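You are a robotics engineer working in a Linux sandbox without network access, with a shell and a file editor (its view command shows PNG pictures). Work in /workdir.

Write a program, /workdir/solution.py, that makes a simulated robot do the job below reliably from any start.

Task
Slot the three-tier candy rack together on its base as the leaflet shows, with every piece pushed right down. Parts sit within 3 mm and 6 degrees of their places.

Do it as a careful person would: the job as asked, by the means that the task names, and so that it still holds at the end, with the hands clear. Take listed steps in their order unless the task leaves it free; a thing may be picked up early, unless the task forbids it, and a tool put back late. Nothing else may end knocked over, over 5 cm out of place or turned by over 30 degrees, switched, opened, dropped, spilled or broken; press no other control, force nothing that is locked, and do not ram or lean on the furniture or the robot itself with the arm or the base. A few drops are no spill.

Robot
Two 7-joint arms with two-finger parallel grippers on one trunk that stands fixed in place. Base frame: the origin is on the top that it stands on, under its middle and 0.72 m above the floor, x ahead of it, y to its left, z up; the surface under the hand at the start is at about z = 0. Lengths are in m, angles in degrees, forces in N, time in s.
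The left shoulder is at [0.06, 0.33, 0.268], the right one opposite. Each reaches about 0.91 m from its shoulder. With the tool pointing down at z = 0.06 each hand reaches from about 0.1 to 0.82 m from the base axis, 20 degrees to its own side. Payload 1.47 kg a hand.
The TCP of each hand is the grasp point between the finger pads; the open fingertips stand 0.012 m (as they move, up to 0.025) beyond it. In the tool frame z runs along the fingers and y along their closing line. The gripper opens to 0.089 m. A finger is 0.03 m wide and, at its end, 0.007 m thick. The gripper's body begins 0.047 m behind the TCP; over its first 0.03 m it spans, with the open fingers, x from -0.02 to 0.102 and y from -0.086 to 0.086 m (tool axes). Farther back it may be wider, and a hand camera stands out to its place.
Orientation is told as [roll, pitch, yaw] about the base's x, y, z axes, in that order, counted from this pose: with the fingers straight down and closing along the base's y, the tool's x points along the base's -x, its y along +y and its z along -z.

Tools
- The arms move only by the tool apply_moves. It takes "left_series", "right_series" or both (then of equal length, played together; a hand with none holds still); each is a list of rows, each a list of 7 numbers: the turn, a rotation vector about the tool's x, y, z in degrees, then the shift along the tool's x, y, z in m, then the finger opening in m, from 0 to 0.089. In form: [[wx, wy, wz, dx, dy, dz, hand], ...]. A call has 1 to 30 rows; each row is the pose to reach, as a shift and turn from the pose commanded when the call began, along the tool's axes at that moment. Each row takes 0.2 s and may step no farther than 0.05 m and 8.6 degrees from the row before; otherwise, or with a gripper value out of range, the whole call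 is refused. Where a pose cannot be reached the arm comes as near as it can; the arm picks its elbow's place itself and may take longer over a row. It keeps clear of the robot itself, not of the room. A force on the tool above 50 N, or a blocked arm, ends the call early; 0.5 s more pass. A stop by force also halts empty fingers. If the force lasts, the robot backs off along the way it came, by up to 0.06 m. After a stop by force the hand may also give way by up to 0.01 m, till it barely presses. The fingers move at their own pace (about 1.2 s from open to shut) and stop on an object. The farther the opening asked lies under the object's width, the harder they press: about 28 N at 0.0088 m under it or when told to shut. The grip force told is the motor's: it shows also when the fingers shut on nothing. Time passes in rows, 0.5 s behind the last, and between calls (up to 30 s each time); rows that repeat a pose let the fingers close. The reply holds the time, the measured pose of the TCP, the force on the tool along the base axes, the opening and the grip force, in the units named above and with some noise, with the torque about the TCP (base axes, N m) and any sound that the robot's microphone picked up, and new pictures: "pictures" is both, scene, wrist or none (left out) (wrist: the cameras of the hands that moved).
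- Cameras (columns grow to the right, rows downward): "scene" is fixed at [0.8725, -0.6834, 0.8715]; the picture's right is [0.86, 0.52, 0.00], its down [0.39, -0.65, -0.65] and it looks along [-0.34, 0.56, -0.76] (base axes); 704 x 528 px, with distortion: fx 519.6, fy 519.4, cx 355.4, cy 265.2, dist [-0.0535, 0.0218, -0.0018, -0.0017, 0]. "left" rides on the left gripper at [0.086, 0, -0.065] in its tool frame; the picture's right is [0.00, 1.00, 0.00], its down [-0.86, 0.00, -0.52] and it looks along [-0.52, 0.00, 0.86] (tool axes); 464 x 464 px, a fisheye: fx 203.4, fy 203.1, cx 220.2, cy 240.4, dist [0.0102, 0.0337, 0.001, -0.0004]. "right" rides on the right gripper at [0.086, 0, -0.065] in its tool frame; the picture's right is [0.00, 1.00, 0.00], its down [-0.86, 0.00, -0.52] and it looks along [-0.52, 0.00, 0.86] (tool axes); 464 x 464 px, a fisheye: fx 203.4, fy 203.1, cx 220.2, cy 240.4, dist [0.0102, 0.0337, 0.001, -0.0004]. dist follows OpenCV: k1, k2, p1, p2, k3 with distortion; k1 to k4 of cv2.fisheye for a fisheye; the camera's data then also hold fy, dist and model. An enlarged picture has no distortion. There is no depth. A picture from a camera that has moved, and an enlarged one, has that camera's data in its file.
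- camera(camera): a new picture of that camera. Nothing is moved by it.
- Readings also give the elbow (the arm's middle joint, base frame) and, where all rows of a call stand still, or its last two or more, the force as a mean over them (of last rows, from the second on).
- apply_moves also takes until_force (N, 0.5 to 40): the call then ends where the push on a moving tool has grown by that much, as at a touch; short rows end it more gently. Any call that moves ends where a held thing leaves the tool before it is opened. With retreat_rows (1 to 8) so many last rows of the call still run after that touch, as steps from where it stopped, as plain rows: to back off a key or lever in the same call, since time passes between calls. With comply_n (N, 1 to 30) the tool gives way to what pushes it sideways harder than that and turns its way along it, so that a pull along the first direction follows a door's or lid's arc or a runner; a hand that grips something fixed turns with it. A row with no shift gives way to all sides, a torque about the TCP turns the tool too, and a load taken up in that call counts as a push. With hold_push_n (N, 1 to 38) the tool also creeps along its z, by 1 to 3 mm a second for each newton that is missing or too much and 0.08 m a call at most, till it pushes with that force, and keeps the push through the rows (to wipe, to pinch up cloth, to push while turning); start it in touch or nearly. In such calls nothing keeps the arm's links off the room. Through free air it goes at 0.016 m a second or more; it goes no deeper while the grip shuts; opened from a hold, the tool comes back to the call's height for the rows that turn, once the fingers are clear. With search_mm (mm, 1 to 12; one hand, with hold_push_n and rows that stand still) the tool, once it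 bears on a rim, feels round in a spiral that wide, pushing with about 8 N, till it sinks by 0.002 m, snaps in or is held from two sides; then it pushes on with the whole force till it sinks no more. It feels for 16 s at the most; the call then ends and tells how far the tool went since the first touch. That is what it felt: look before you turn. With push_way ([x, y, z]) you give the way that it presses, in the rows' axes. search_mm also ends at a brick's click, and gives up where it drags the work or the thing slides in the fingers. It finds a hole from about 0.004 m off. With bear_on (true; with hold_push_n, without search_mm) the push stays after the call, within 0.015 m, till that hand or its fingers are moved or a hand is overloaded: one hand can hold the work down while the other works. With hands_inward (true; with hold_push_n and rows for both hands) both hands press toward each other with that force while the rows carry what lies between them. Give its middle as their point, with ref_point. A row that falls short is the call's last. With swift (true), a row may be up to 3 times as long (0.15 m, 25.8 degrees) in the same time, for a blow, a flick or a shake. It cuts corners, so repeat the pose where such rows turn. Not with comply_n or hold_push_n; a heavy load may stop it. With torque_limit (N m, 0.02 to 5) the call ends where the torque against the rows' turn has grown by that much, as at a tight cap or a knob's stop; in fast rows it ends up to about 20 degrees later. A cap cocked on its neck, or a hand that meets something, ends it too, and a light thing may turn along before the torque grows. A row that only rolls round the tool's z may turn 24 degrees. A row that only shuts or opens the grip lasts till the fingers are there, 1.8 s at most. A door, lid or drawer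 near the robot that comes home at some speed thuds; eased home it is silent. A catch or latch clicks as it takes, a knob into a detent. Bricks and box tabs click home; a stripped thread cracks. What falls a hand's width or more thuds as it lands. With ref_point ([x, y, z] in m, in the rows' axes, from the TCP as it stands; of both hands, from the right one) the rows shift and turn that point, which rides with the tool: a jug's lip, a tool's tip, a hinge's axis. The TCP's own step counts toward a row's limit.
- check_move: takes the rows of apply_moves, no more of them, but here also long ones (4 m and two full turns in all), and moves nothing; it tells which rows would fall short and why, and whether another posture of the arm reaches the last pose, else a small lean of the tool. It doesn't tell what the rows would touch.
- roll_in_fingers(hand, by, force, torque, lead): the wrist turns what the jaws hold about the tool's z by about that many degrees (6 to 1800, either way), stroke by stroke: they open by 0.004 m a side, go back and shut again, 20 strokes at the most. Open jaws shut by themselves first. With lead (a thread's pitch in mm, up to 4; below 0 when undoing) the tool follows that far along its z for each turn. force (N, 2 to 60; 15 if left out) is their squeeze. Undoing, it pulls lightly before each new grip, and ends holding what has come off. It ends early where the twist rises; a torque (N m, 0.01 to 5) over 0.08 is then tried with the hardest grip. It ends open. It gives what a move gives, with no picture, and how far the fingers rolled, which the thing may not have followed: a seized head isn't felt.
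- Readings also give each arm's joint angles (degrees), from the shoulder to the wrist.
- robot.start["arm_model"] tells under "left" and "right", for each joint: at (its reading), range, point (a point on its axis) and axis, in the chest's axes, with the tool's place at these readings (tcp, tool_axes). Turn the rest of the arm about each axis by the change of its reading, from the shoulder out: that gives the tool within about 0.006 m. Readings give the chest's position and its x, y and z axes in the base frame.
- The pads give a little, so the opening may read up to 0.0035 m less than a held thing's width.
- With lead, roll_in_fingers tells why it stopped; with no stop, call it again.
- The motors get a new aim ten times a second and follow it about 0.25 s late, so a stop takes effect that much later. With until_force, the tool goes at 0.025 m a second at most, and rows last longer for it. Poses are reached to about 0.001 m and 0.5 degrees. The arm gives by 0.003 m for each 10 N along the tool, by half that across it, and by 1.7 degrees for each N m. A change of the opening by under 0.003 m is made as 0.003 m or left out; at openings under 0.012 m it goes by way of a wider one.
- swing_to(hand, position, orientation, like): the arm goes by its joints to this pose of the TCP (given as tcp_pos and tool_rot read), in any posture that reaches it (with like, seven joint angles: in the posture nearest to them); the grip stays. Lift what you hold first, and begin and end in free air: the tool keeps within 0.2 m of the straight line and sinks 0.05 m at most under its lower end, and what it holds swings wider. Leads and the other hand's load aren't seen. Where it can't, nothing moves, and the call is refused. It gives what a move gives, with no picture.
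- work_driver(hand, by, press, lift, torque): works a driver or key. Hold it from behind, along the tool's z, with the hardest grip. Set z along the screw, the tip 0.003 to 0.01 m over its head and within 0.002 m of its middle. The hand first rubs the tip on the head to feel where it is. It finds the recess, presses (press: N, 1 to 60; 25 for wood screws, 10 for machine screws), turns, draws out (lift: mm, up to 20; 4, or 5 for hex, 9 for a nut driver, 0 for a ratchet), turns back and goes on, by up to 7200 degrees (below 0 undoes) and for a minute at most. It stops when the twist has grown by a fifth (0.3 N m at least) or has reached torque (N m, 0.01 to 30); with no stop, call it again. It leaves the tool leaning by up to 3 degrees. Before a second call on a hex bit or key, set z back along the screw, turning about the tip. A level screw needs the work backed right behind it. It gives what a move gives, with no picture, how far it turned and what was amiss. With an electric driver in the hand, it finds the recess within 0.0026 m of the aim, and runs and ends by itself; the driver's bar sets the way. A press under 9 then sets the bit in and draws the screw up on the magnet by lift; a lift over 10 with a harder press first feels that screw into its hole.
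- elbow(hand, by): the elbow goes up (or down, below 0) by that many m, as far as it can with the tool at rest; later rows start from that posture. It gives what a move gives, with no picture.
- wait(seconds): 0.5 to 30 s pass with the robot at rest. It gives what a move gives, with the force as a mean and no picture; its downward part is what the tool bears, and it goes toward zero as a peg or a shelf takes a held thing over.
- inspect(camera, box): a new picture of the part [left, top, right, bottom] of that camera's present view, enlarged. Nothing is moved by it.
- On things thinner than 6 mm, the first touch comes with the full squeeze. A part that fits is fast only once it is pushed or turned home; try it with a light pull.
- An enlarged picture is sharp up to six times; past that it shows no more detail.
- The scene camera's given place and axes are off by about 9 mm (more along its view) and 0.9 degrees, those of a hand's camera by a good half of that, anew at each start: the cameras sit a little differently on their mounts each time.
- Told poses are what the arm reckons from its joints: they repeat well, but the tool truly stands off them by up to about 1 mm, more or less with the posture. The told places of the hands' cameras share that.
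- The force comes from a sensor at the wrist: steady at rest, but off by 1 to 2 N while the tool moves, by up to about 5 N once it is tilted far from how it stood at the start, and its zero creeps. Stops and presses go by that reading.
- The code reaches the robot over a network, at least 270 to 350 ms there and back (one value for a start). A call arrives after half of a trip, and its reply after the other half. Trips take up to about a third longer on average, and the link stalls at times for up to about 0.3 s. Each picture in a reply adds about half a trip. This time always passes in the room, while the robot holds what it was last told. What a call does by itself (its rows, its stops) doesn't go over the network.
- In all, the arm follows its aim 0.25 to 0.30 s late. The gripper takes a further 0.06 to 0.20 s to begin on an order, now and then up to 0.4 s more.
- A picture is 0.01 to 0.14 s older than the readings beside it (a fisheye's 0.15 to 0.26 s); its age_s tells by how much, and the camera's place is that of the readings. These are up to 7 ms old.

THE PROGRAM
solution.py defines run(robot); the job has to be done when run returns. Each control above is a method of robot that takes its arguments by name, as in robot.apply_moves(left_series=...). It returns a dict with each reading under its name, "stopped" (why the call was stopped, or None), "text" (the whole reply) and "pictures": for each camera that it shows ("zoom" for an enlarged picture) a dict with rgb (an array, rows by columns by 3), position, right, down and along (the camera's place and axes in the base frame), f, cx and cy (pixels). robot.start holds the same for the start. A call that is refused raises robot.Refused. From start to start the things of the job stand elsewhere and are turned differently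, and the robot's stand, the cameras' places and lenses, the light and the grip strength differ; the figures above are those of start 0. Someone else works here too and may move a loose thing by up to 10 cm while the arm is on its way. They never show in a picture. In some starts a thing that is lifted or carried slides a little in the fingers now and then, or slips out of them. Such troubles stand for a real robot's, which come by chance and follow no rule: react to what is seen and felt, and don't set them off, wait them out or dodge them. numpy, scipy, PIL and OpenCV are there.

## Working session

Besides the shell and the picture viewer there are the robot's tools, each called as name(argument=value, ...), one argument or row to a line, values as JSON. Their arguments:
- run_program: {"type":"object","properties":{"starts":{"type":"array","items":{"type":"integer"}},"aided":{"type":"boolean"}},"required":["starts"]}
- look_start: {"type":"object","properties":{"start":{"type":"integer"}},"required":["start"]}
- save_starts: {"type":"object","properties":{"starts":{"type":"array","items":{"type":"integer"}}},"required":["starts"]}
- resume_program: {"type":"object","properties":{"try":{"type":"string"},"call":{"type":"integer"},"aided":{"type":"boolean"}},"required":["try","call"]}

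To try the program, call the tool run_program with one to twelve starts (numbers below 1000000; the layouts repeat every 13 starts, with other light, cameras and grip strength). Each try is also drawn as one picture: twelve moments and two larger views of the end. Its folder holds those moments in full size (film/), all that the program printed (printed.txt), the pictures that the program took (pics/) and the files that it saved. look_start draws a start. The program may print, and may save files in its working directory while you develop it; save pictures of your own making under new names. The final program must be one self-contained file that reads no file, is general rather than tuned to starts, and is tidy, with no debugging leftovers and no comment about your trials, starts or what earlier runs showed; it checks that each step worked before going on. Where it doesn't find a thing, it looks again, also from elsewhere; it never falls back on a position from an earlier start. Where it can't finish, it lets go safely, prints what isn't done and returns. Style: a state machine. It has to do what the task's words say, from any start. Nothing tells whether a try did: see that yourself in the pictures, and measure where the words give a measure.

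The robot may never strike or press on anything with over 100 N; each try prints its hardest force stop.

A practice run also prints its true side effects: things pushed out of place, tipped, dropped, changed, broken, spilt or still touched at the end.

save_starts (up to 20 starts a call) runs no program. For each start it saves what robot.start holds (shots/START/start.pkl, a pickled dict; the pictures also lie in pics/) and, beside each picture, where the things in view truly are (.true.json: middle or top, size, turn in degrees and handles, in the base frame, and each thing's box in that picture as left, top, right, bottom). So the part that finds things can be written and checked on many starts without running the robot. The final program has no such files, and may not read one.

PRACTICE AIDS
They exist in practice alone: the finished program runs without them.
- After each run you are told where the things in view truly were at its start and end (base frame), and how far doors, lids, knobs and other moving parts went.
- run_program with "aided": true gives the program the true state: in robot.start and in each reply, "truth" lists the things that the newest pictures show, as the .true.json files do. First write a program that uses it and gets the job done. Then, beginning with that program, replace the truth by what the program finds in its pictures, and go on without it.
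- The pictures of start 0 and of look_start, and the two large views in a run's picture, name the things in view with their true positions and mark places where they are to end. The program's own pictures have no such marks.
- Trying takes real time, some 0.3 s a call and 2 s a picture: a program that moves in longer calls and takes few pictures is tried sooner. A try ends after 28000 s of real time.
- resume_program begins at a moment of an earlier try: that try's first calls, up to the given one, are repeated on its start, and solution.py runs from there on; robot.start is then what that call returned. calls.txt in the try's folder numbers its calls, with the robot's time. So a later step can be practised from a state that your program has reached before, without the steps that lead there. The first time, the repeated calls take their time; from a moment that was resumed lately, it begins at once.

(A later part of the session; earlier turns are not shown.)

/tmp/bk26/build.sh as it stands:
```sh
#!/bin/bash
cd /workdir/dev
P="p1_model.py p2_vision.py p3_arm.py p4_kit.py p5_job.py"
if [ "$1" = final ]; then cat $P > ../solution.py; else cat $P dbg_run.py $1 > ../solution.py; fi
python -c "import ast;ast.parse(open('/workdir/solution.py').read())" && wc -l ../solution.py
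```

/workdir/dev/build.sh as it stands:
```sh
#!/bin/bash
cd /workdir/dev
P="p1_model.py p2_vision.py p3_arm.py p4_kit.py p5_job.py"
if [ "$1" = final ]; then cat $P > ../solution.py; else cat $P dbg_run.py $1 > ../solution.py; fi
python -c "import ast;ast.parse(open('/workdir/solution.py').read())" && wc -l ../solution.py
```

```bash
cd /workdir/dev; cat p2_vision.py
```

```text
# ---------------------------------------------------------------- pictures and outline fitting

DARK_LEVEL = 0.03
FAR = 9.0
STANDING, LOOSE = (3, 3, 1, 0.5, 0.5, 2), (5, 5, 5, 4, 4, 4)
WIDE_REACHES = (10, 6, 4, 2.5, 1.5, 1.5)
STATIONS = np.linspace(0.08, 0.92, 7)


def pixel_grid(image):
    return np.dstack(np.indices(image.shape[:2])[::-1]).astype(np.float32)


def edge_tensor(image, thin=False):
    """The colour gradient's structure tensor (xx, xy, yy), alike for faint and strong edges; `thin` keeps their crests only."""
    level = np.log(image + DARK_LEVEL) / 2
    gx, gy = (cv2.Sobel(level, cv2.CV_32F, *order, scale=1 / 8) for order in ((1, 0), (0, 1)))
    xx, xy, yy = (gx * gx).mean(2), (gx * gy).mean(2), (gy * gy).mean(2)
    power = xx + yy
    gain = 1 / (power + 0.03 ** 2)
    if thin:
        angle = np.arctan2(2 * xy, xx - yy) / 2
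        across = np.dstack([np.cos(angle), np.sin(angle)])
        beside = np.maximum(*(cv2.remap(power, pixel_grid(image) + step, None, cv2.INTER_LINEAR) for step in (across, -across)))
        gain = 2.5 * (power >= beside) / (power + 0.02 ** 2)
    return (np.dstack([xx, xy, yy]) * gain[..., None]).astype(np.float32)


class View:
    """One picture with its lens; `told` is the camera's pose as the robot reckons it."""

    def __init__(self, picture):
        self.data = picture
        self.image = cv2.GaussianBlur((picture["rgb"].astype(np.float32) / 255) ** 2, (0, 0), 0.6)
        self.told = np.eye(4)
        axes = np.array([picture["right"], picture["down"], picture["along"]]).T
        self.told[:3, :3] = Rotation.from_matrix(axes).as_matrix()
        self.told[:3, 3] = picture["position"]
        self.pose = self.told
        self.hiders, self.slopes, self.tensor, self.old_edges = [], {}, edge_tensor(self.image), 0
        self.novel = self.changed = np.ones((*self.image.shape[:2], 1), np.float32)
        self.depth, self.surface = FAR * self.novel, None

    def project(self, points):
        """Pixels of points that are given in the camera's frame."""
        data = self.data
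        x, y, z = np.moveaxis(points, -1, 0)
        if data.get("model") == "fisheye":
            k = data["dist"]
            radius = np.hypot(x, y) + 1e-12
            angle = np.minimum(np.arctan2(radius, z), 1.6)
            a2 = angle * angle
            scale = angle * (1 + a2 * (k[0] + a2 * (k[1] + a2 * (k[2] + a2 * k[3])))) / radius
            x, y = x * scale, y * scale
        else:
            z = np.maximum(z, 1e-4)
            x, y = np.clip(x / z, -3, 3), np.clip(y / z, -3, 3)
            if data.get("model") == "radial":
                k = data["dist"]
                r2 = x * x + y * y
                gain = 1 + r2 * (k[0] + r2 * (k[1] + r2 * k[4]))
                x, y = (x * gain + 2 * k[2] * x * y + k[3] * (r2 + 2 * x * x),
                        y * gain + k[2] * (r2 + 2 * y * y) + 2 * k[3] * x * y)
        return np.stack([data["f"] * x + data["cx"], data.get("fy", data["f"]) * y + data["cy"]], -1)

    def inside(self, pixels, margin=4):
        height, width = self.image.shape[:2]
        x, y = np.moveaxis(pixels, -1, 0)
        good = (x > margin) & (y > margin) & (x < width - 1 - margin) & (y < height - 1 - margin)
        if self.data.get("model") == "fisheye":
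            good &= np.hypot(x - self.data["cx"], y - self.data["cy"]) < 0.515 * width - margin
        return good

    def sample(self, pixels, image=None):
        image = self.image if image is None else image
        flat = np.asarray(pixels, np.float32).reshape(-1, 2)
        padded = np.resize(flat, (-(-len(flat) // 1024) * 1024, 2)).reshape(-1, 1024, 2)
        values = cv2.remap(image, padded, None, cv2.INTER_LINEAR, borderMode=cv2.BORDER_REPLICATE)
        return values.reshape(padded.size // 2, -1)[:len(flat)].reshape(*pixels.shape[:-1], -1)

    def slope_field(self, blur):
        """The edges' tensor, spread over `blur` pixels."""
        if blur not in self.slopes:
            self.slopes[blur] = cv2.GaussianBlur(self.tensor, (0, 0), blur)
        return self.slopes[blur]

    def agreement(self, pixels, ways, blur):
        """How well the picture has edges at these pixels that run these ways, from -1 to 1."""
        xx, xy, yy = np.moveaxis(self.sample(pixels, self.slope_field(blur)), -1, 0)
        wx, wy = np.moveaxis(ways, -1, 0)
        return ((xx - yy) * (wy * wy - wx * wx) - 4 * xy * wx * wy) / (wx * wx + wy * wy + 1e-12) * self.inside(pixels)

    def pixels_of(self, points):
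        """Pixels of points that are given in the jig's frame."""
        return self.project(carry(inverse(self.pose), points))

    def rays(self, pixels):
        """The lines of sight through pixels of an enlarged picture, in the camera's frame, one metre deep."""
        level = (pixels - [self.data["cx"], self.data["cy"]]) / self.data["f"]
        return np.concatenate([level, np.ones_like(level[..., :1])], -1)

    def compare(self, earlier, unknown):
        """Mark where the picture differs from an earlier one from the same place; that says nothing behind `unknown` solids."""
        points = carry(inverse(earlier.told) @ self.told, 0.4 * self.rays(pixel_grid(self.image)))
        before = earlier.sample(earlier.project(points))
        new, old = (np.log(image + DARK_LEVEL) / 2 for image in (self.image, before))
        old += np.median(new - old, axis=(0, 1))
        near = np.ones((3, 3))
        difference = np.maximum(new - cv2.dilate(old, near), cv2.erode(old, near) - new).max(2)
        changed = (cv2.blur(np.maximum(difference, 0), (3, 3)) > 0.02).astype(np.uint8)
        self.old_edges = edge_tensor(before, thin=True)
        for solid in unknown:
            outline = cv2.convexHull(self.pixels_of(corners_of([solid])).astype(np.int32))
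            cv2.fillConvexPoly(changed, outline, 1)
            cv2.fillConvexPoly(self.old_edges, outline, (0, 0, 0))
        self.changed = cv2.dilate(changed, np.ones((7, 7)))[..., None].astype(np.float32)

    def ignore(self, things, solids):
        """Blank out the edges and the print of known things, a list of (shape, pose), for the search after unknown ones."""
        known = np.zeros(self.image.shape[:2], np.uint8)
        for shape, pose in things:
            sighting = Sighting(self, shape, lambda x: inverse(self.pose) @ pose, solids)
            sighting.choose(None)
            sighting.search(3)
            for pixel, along in zip([*sighting.pixels, *sighting.target], 2 * [*sighting.along]):
                cv2.line(known, *np.round([pixel - 2 * along, pixel + 2 * along]).astype(int).tolist(), 1, 4)
            spots = carry(pose, shape.printed)
            spots = carry(inverse(self.pose), spots[~hidden(self.pose[:3, 3], spots, solids)])
            for pixel, depth in zip(self.project(spots), spots[:, 2]):
                if depth > 0.05:
                    cv2.circle(known, np.round(pixel).astype(int).tolist(), int(0.007 / depth * self.data["f"]) + 1, 1, -1)
        self.novel = 1 - known[..., None].astype(np.float32)
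        self.tensor, self.slopes = self.novel * self.changed * (edge_tensor(self.image, thin=True) - self.old_edges), {}

    def sound(self, solids):
        """Work out where each pixel's line of sight meets the known solids."""
        pixels = pixel_grid(self.image)
        coarse = self.rays(pixels[1::3, 1::3])
        depth = first_hit(self.pose[:3, 3], carry(self.pose, coarse.reshape(-1, 3)), solids + self.hiders, slack=0)
        depth = self.sample((pixels - 1) / 3, np.float32(np.clip(depth, 0.01, FAR).reshape(coarse.shape[:2])))
        self.surface = carry(self.pose, self.rays(pixels) * depth)
        self.depth = cv2.dilate(depth, np.ones((7, 7)))[..., None]

    def shows(self, points, pixels):
        """Which points, given in the camera's frame and with their pixels, are in the picture and before the known solids."""
        return self.inside(pixels) & (points[..., 2] > 0.05) & (points[..., 2] < self.sample(pixels, self.depth)[..., 0] + 2 * MM)

    def flatten(self, others):
        """Take out the grain, print and shadows on the known solids, which the other views show at the same places."""
        marks, count = 0, 0
        for other in others:
            points = carry(inverse(other.pose), self.surface)
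            pixels = other.project(points)
            shown = other.shows(points, pixels)[..., None]
            marks, count = marks + shown * edge_tensor(other.sample(pixels), thin=True), count + shown
        self.tensor, self.slopes = np.float32(self.tensor - self.novel * self.changed * marks / np.maximum(count, 1)), {}


def first_hit(eye, points, hiders, slack=0.3 * MM):
    """For each point, the part of the way from the eye at which it meets one of the hiders, a list of (pose, boxes)."""
    first = np.full(len(points), np.inf)
    for pose, boxes in hiders:
        back = inverse(pose)
        origin = carry(back, eye)
        rays = carry(back, points) - origin
        rays[np.abs(rays) < 1e-9] = 1e-9
        a = (boxes[:, None, 0] + slack - origin) / rays
        b = (boxes[:, None, 1] - slack - origin) / rays
        enter, leave = np.minimum(a, b).max(2), np.maximum(a, b).min(2)
        first = np.minimum(first, np.where((enter < leave) & (leave > 0), enter, np.inf).min(0))
    return first


def hidden(eye, points, hiders):
    return first_hit(eye, points, hiders) < 0.995


class Sighting:
    """The edge points of a shape that one view should show, and where the picture really has them.

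    `place(x)` gives the shape's pose in the camera's frame for the unknowns x.
    """

    def __init__(self, view, shape, place, others=()):
        self.view, self.shape, self.place = view, shape, place
        to_camera = inverse(view.pose)
        self.hiders = [(to_camera @ pose, boxes) for pose, boxes in list(others) + view.hiders]

    def choose(self, x):
        shape, view, pose = self.shape, self.view, self.place(x)
        points = carry(pose, shape.points)
        rays = points / np.linalg.norm(points, axis=1)[:, None]
        facing_a = -np.sum(rays * (shape.normal_a @ pose[:3, :3].T), 1)
        facing_b = -np.sum(rays * (shape.normal_b @ pose[:3, :3].T), 1)
        pixels = view.project(points)
        along = view.project(points + MM * shape.ways @ pose[:3, :3].T) - pixels
        scale = np.linalg.norm(along, axis=1)
        good = np.where(shape.rounded, facing_a * facing_b < 0, np.maximum(facing_a, facing_b) > 0.12)
        good &= view.inside(pixels) & (scale > 0.2) & (points[:, 2] > 0.005)
        index = np.flatnonzero(good)
        index = index[~hidden(np.zeros(3), points[index], self.hiders + shape.at(pose))]
        self.index, self.points, self.pixels = index, shape.points[index], pixels[index]
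        self.along = along[index] / scale[index, None]
        self.across = self.along[:, ::-1] * [1, -1]
        dark = view.project(points[index] + MM * shape.dark[index] @ pose[:3, :3].T) - self.pixels
        self.darker = np.sign(np.round(np.sum(dark * self.across, 1), 6))
        self.share = np.clip(scale[index] * 1.5, 0.3, 1)
        self.novel, self.changed = (mask[(*np.round(self.pixels[:, ::-1]).astype(int).T, 0)] for mask in (view.novel, view.changed))

    def search(self, reach):
        """Find the edge nearest to each point, up to `reach` pixels across it."""
        count = len(self.points)
        self.weight, self.target = np.zeros(count), self.pixels
        if not count:
            return
        steps = np.arange(-reach - 1.5, reach + 1.51, 0.5)
        line = self.pixels[:, None] + steps[:, None] * self.across[:, None]
        profile = sum(self.view.sample(line + s * self.along[:, None]) for s in (-1, 0, 1)) / 3
        slope = profile[:, 2:] - profile[:, :-2]
        strength = np.where(self.darker[:, None] != 0, np.maximum(-self.darker[:, None] * slope.mean(2), 0),
                            np.sqrt((slope ** 2).mean(2)))
        before, middle, after = strength[:, :-2], strength[:, 1:-1], strength[:, 2:]
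        offsets = steps[2:-2]
        contrast = middle / (profile[:, 2:-2].mean(2) + DARK_LEVEL) / 2
        merit = np.where((middle >= before) & (middle > after), np.sqrt(contrast), 0) * np.exp(-(offsets / reach) ** 2)
        rows, best = np.arange(count), merit.argmax(1)
        a, b, c = before[rows, best], middle[rows, best], after[rows, best]
        offset = offsets[best] + 0.25 * np.clip((c - a) / np.maximum(2 * b - a - c, 1e-9), -1, 1)
        self.target = self.pixels + offset[:, None] * self.across
        self.weight = (merit[rows, best] > 0) * np.clip((contrast[rows, best] - 0.008) / 0.04, 0, 1) * self.share

    def misses(self, x):
        return np.sum((self.view.project(carry(self.place(x), self.points)) - self.target) * self.across, 1)

    def confirmed(self, x):
        return (self.changed * self.weight > 0.15 * self.share) & (np.abs(self.misses(x)) < 0.8)

    def scores(self, candidates, blur):
        """How well the picture's edges agree with the outline for each candidate of the unknowns."""
        if not len(self.points):
            return np.zeros(len(candidates))
        pick = slice(None, None, 1 + len(self.points) * len(candidates) // 500000)
        poses = np.array([self.place(x) for x in candidates])
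        pixels = self.view.project(self.points[pick] @ poses[:, :3, :3].transpose(0, 2, 1) + poses[:, None, :3, 3])
        return self.view.agreement(pixels, self.along[pick], blur) @ self.share[pick] * pick.step


def fit(sightings, x, spread, reaches=(4, 2.5, 1.5, 1.5), prior=None):
    """Adjust the unknowns until the outlines lie on the picture's edges; returns them and their errors.

    `spread` tells how far each unknown may plausibly be from `prior`; those with none stay as they are.
    """
    x, spread = np.array(x, float), np.array(spread, float)
    prior = x.copy() if prior is None else np.array(prior, float)
    free = np.flatnonzero(spread > 0)
    for reach in reaches:
        for sighting in sightings:
            sighting.choose(x)
            sighting.search(reach)
        trust = np.concatenate([s.weight for s in sightings])
        for _ in range(3):
            misses = np.concatenate([s.misses(x) for s in sightings])
            slopes = np.array([np.concatenate([s.misses(x + 0.01 * np.eye(len(x))[i]) for s in sightings]) - misses
                               for i in free]).T / 0.01
            weight = trust / (1 + (misses / (0.25 * reach)) ** 2) ** 2 / 0.7 ** 2
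            normal = slopes.T @ (slopes * weight[:, None]) + np.diag(spread[free] ** -2)
            x[free] -= np.linalg.solve(normal, slopes.T @ (weight * misses) + (x - prior)[free] / spread[free] ** 2)
    errors = np.zeros(len(x))
    errors[free] = np.sqrt(np.diag(np.linalg.inv(normal)))
    return x, errors


def grid(x, spans):
    """All combinations of steps round x; `spans` maps an unknown's index to (range, step)."""
    axes = [np.arange(-round(span / step), round(span / step) + 1) * step for span, step in spans.values()]
    candidates = np.tile(np.array(x, float), (int(np.prod([len(a) for a in axes])), 1))
    candidates[:, list(spans)] += np.stack(np.meshgrid(*axes, indexing="ij"), -1).reshape(len(candidates), -1)
    return candidates


def best_of(sightings, candidates, blur):
    total = np.zeros(len(candidates))
    for sighting in sightings:
        sighting.choose(candidates[len(candidates) // 2])
        total += sighting.scores(candidates, blur)
    return candidates[total.argmax()]


def support(sightings, x):
    """The part of the expected outline that the pictures confirm."""
    return float(sum(s.confirmed(x) @ s.share for s in sightings) / max(sum(s.share.sum() for s in sightings), 1e-9))


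def plan_view(view, centre, half, cell):
    """Edge fields of the picture as laid onto the level plane through `centre`: two for lines, two for slopes."""
    steps = np.arange(-half, half + 1) * cell
    plane = np.dstack([*np.meshgrid(steps, steps), np.zeros((len(steps), len(steps)))]) + centre
    points = carry(inverse(view.pose), plane)
    pixels = view.project(points)
    seen = cv2.erode((view.inside(pixels) & (points[..., 2] > 0)).astype(np.uint8), np.ones((3, 3)))
    level = np.log(view.sample(pixels) + DARK_LEVEL) / 2
    gx, gy = (cv2.Sobel(level, cv2.CV_32F, *order, scale=1 / 8) for order in ((1, 0), (0, 1)))
    xx, xy, yy = (gx * gx).mean(2), (gx * gy).mean(2), (gy * gy).mean(2)
    power = xx + yy + 0.015 ** 2
    root = np.sqrt(xx + yy + 0.06 ** 2)
    return [field * seen for field in ((xx - yy) / power, 2 * xy / power, gx.mean(2) / root, gy.mean(2) / root)]


def scan(view, shape, pose, reach, turns, count=4, cell=2 * MM):
    """The likeliest poses of a shape that has been shifted by up to `reach` and turned by one of `turns`."""
    rotation, centre = pose[:3, :3], pose[:3, 3]
    upward = np.maximum(shape.normal_a @ rotation[2], shape.normal_b @ rotation[2]) > 0.95
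    keep = upward & (np.abs(shape.ways @ rotation[2]) < 0.2)
    points, ways, dark = (v[keep] @ rotation.T for v in (shape.points, shape.ways, shape.dark))
    radius = int(np.hypot(points[:, 0], points[:, 1]).max() / cell) + 3
    half = int(reach / cell) + radius
    levels = np.round(points[:, 2] / (4 * MM))
    fields = {level: plan_view(view, centre + EZ * points[levels == level, 2].mean(), half, cell)
              for level in np.unique(levels)}
    peaks = []
    for turn in turns:
        spin = frame(yaw=turn)[:3, :3]
        column, row = np.round((points @ spin.T)[:, :2] / cell).astype(int).T + radius
        (wx, wy), (dx, dy) = (ways @ spin.T).T[:2], (dark @ spin.T).T[:2]
        plain = ~dark.any(1)
        weights = [plain * (wy * wy - wx * wx), plain * -2 * wx * wy, -2 * dx, -2 * dy]
        total = 0
        for level, level_fields in fields.items():
            for field, weight in zip(level_fields, weights):
                kernel = np.zeros((2 * radius + 1, 2 * radius + 1), np.float32)
                np.add.at(kernel, (row, column), weight * (levels == level))
                if kernel.any():
                    total = total + cv2.filter2D(field, -1, kernel)[radius:-radius, radius:-radius]
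        total = cv2.GaussianBlur(total, (0, 0), 0.8)
        rows, columns = np.nonzero(total == cv2.dilate(total, np.ones((11, 11))))
        for i in np.argsort(-total[rows, columns])[:count]:
            peaks.append((total[rows[i], columns[i]], turn, (np.array([columns[i], rows[i]]) - half + radius) * cell))
    best = []
    for _, turn, shift in sorted(peaks, key=lambda peak: -peak[0]):
        if all(np.linalg.norm(shift - other) > 0.02 or abs(wrap(turn - other_turn)) > 15 for other_turn, other in best):
            best.append((turn, shift))
    return [frame(centre + [*shift, 0], turn) @ frame(-centre) @ pose for turn, shift in best[:count]]


class Match:
    """A shape fitted to some views, starting from a pose.

    `spread` is in mm and degrees along the shape's own axes; `spans` asks for a grid search beforehand.
    `evidence` weighs the confirmed against the missing outline, leaving out the edges of known things;
    a side has many short edges that hardly show, so less is held against it.
    """

    def __init__(self, views, shape, pose, spread, others=(), spans=None, reaches=(4, 2.5, 1.5, 1.5)):
        self.sightings = [Sighting(view, shape, lambda x, view=view: inverse(view.pose) @ pose @ nudge(x), others)
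                          for view in views]
        start = best_of(self.sightings, grid(np.zeros(6), spans), 1.0) if spans else np.zeros(6)
        self.change, self.errors = fit(self.sightings, start, spread, reaches)
        self.shape, self.pose = shape, pose @ nudge(self.change)
        self.seen = max(len(s.points) for s in self.sightings) / len(shape.points)
        self.support = support(self.sightings, self.change)
        merits = [np.where(s.confirmed(self.change), 1, -1.3 if shape is SIDE else -2) @ (s.share * s.novel) for s in self.sightings]
        self.evidence = sum(merits) / len(shape.points)
        confirmed = np.concatenate([s.confirmed(self.change)[s.darker != 0] for s in self.sightings])
        self.slots = confirmed.mean() if len(confirmed) else 0.0


def hand_eye(views, guess):
    """The camera's mount and the base's pose that explain several views of the base, and how well they do."""
    close = views[1:-1]
    seen = [Match([view], BASE, guess, (10, 10, 15, 0.5, 0.5, 2), spans={0: (21, 3), 1: (21, 3), 2: (20, 5)}).pose
            for view in close]
    slopes = np.vstack([np.hstack([-view.pose[:3, :3], guess[:3, :3]]) for view in close])
    offsets = np.concatenate([pose[:3, 3] - guess[:3, 3] for pose in seen]) / MM
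    shifts = np.linalg.solve(slopes.T @ slopes + np.diag([0.1] * 3 + [0.001] * 3), slopes.T @ offsets)
    turn = np.mean([wrap(heading(pose) - heading(guess)) for pose in seen])
    sightings = [Sighting(view, BASE, lambda x, view=view: inverse(view.pose @ nudge(x[:6])) @ guess @ nudge(x[6:]))
                 for view in views]
    x, _ = fit(sightings, np.r_[shifts[:3], 0, 0, 0, shifts[3:], 0, 0, turn],
               (6, 6, 6, 0.7, 0.7, 0.7, 15, 15, 20, 0.1, 0.1, 3), (6, 4, 2.5, 1.5, 1.5), np.zeros(12))
    return support(sightings, x), CAMERA_MOUNT @ nudge(x[:6]), guess @ nudge(x[6:])


def segments(view, longest):
    """The ends of the clearest unexplained straight edges in a picture, in brightness or in colour."""
    red, green, blue = np.moveaxis(np.sqrt(view.image), -1, 0)
    detector = cv2.createLineSegmentDetector(quant=1.0)
    found = [detector.detect(np.clip(255 * level, 0, 255).astype(np.uint8))[0]
             for level in (green, 0.2 + 1.5 * (red - blue) / (red + blue + 0.2))]
    ends = np.vstack([np.zeros((0, 4))] + [part.reshape(-1, 4) for part in found if part is not None]).reshape(-1, 2, 2)
    spans = ends[:, 1:] - ends[:, :1]
    lengths = np.linalg.norm(spans[:, 0], axis=1)
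    clarity = view.agreement(ends[:, :1] + STATIONS[:, None] * spans, spans, 1.5).mean(1)
    merit = clarity * lengths * (lengths < longest)
    return ends[np.argsort(-merit)[:min(140, np.sum(merit > 0.5))]]


def edges_in_space(views, centre, depth, longest, known):
    """Straight edges off the known solids that several undistorted views agree on, the clearest first."""
    found = []
    for view in views:
        distance = np.linalg.norm(centre - view.pose[:3, 3])
        ranges, step = np.linspace(max(0.85 * distance - depth, 0.05), distance + depth, 200, retstep=True)
        first, last = np.nonzero(np.abs(ranges - ranges[:, None]) < 0.85 * longest)
        for start, end in segments(view, longest / (0.6 * distance) * view.data["f"]):
            line = start + np.r_[0, STATIONS, 1][:, None] * (end - start)
            points = carry(view.pose, view.rays(line)[:, None] * ranges[:, None])
            within = (points[..., 2] > (TABLE_Z - 4) * MM) & (np.linalg.norm(points - centre, axis=2) < 1.2 * depth + longest / 2)
            i, j = (index[within[0, first] & within[-1, last]] for index in (first, last))
            lengths = np.linalg.norm(points[0, i] - points[-1, j], axis=1)
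            keep = (lengths < longest) & (np.abs(i - j) * step < 0.85 * lengths)
            i, j, lengths = i[keep], j[keep], lengths[keep]
            if not len(i):
                continue
            picks = np.round((1 / ((1 - STATIONS) / ranges[i, None] + STATIONS / ranges[j, None]) - ranges[0]) / step).astype(int)
            votes = []
            for other in views:
                if other is not view:
                    seen = other.pixels_of(points)
                    field = other.sample(seen, other.slope_field(1.5)) * other.inside(seen)[..., None]
                    xx, xy, yy = field[np.arange(1, len(line) - 1), picks].mean(1).T
                    wx, wy = (seen[-1, j] - seen[0, i]).T
                    votes.append(((xx - yy) * (wy * wy - wx * wx) - 4 * xy * wx * wy) / (wx * wx + wy * wy + 1e-12))
            votes = np.sort(votes, axis=0)[:-1].mean(0)
            best = votes.argmax()
            a, b = points[0, i[best]], points[-1, j[best]]
            if distances(np.linspace(a, b, 3), known).max() > 2.5 * MM:
                found.append((votes[best] * np.sqrt(lengths[best]), a, b))
    return [edge[1:] for edge in sorted(found, key=lambda edge: -edge[0])]


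def outline_scores(views, shape, poses, blur):
    """How much of the shape's outline the views show for each of many poses."""
    if len(poses) > 2000:
        return np.concatenate([outline_scores(views, shape, half, blur) for half in np.array_split(poses, 2)])
    pick = np.flatnonzero(~shape.rounded)
    pick = pick[::1 + len(pick) // 60]
    total = 0
    for view in views:
        placed = (inverse(view.pose) @ poses).astype(np.float32)
        turn, origin = placed[:, :3, :3].transpose(0, 2, 1), placed[:, None, :3, 3]
        points = shape.points[pick].astype(np.float32) @ turn + origin
        sight = (origin @ placed[:, :3, :3])[:, 0]
        facing = [sight @ normals[pick].T + np.sum(shape.points[pick] * normals[pick], 1) < 0
                  for normals in (shape.normal_a, shape.normal_b)]
        pixels = view.project(points)
        ways = view.project(points + (MM * shape.ways[pick]).astype(np.float32) @ turn) - pixels
        shown = (facing[0] | facing[1]) & view.shows(points, pixels)
        extent = shown * np.linalg.norm(ways, axis=2) * points[..., 2] / (MM * view.data["f"])
        expected = 0.2 / blur ** 2 * view.sample(pixels, view.novel)[..., 0]
        total = total + np.sum((np.minimum(view.agreement(pixels, ways, blur), 0.6 / blur) - expected) * extent, 1)
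    return total


def buried(shape, pose, known):
    """Whether most of the shape's outline lies in or on the known solids."""
    return np.mean(distances(carry(pose, shape.points[::8]), known) < MM) > 0.55


def jolts(shape, size, count, dice):
    """Random shifts and turns about the shape's middle that move its outline by about `size` mm."""
    steps = dice.normal(size=(count, 6)) * np.repeat([size, size * MM / shape.radius / DEG], 3)
    return [frame(shape.middle) @ nudge(step) @ frame(-shape.middle) for step in steps]


def likely_poses(views, shape, centre, depth, known, count=20):
    """Poses of a shape anyhow in space: each clear edge is tried as each of its long edges, rolled all round."""
    rolls = np.array([frame(yaw=angle) for angle in range(0, 360, 5)])
    hint = np.array([0.31, 0.57, 0.76])
    ranked = []
    for a, b in edges_in_space(views, centre, depth, shape.lines[0][0] + 0.015, known)[:60]:
        poses = np.array([pointing(seen, b - a, hint) @ rolls @ inverse(pointing(own, q - p, hint))
                          for length, *ends in shape.lines if length + 0.015 > np.linalg.norm(b - a)
                          for p, q in (ends, ends[::-1]) for seen, own in ((a, p), (b, q))])
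        above = (poses[..., 2, :3] @ shape.points[::20].T).min(2) + poses[..., 2, 3] > (TABLE_Z - 8) * MM
        scores = np.full(above.shape, -np.inf)
        scores[above] = outline_scores(views, shape, poses[above], 2.0) if above.any() else []
        ranked += [poses[k, scores[k].argmax()] for k in np.argsort(-scores.max(1))[:10] if above[k].any()]
    if not ranked:
        return []
    poses, dice = np.array(ranked), np.random.default_rng(0)
    for blur, size, crowd in ((2.0, 3.0, 150), (2.0, 2.0, 100), (2.0, 2.0, 80), (1.5, 1.5, 60),
                              (1.5, 1.0, 50), (1.0, 1.0, 40), (1.0, 0.6, 30), (1.0, 0.4, 30)):
        trials = poses[:, None] @ np.array([np.eye(4), *jolts(shape, size, 40, dice)])
        scores = outline_scores(views, shape, trials.reshape(-1, 4, 4), blur).reshape(len(poses), -1)
        poses = trials[np.arange(len(poses)), scores.argmax(1)][np.argsort(-scores.max(1))]
        places = (poses @ frame(shape.middle))[:, :3, 3]
        better_nearby = np.tril(np.linalg.norm(places[:, None] - places, axis=2) < 0.03, -1).sum(1)
        poses = poses[better_nearby < crowd][:4 * crowd]
    best = []
    for pose in poses:
        if len(best) < count and not buried(shape, pose, known) and all(misfit(shape, pose, other) > 1.5 * MM for other in best):
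            best.append(pose)
    return best


def misfit(shape, a, b):
    """The mean distance between the shape's outlines at two poses, whichever way round it lies."""
    return cKDTree(carry(a, shape.points)).query(carry(b, shape.points[::4]))[0].mean()


def best_match(views, shape, centre, depth, known, guesses):
    """The match of a shape that the unexplained edges bear out best, be it flat on the known solids or raised above them."""
    def worth(found):
        return -np.inf if buried(shape, found.pose, known) else found.evidence

    for view in views:
        view.sound(known)
    lying = likely_poses(views, shape, centre, depth, known)
    for view in views:
        view.flatten([other for other in views if other is not view])
    raised = likely_poses(views, shape, centre, depth, known)
    best = max((Match(views, shape, guess, (8, 8, 8, 4, 4, 4), known, reaches=(9, 6, 4, 2.5, 1.5))
                for guess in lying + raised + guesses), key=worth, default=None)
    for jolt in jolts(shape, 3.5, 24, np.random.default_rng(0)) if best else ():
        best = max(best, Match(views, shape, best.pose @ jolt, LOOSE, known), key=worth)
    return best if best and worth(best) > -np.inf else None
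```

```bash
cd /workdir/dev; ./build.sh final; python -m pyflakes ../solution.py 2>&1 | head; grep -n -i -E "open\(|pickle|truth|debug|start [0-9]" ../solution.py; md5sum ../solution.py; df -h /workdir | tail -1
```

```text
2121 ../solution.py
python3.13: No module named pyflakes
fddac8ecf3f00935f067069a8323d652  ../solution.py
/dev/vda        252G  6.4G   75G   8% /
```

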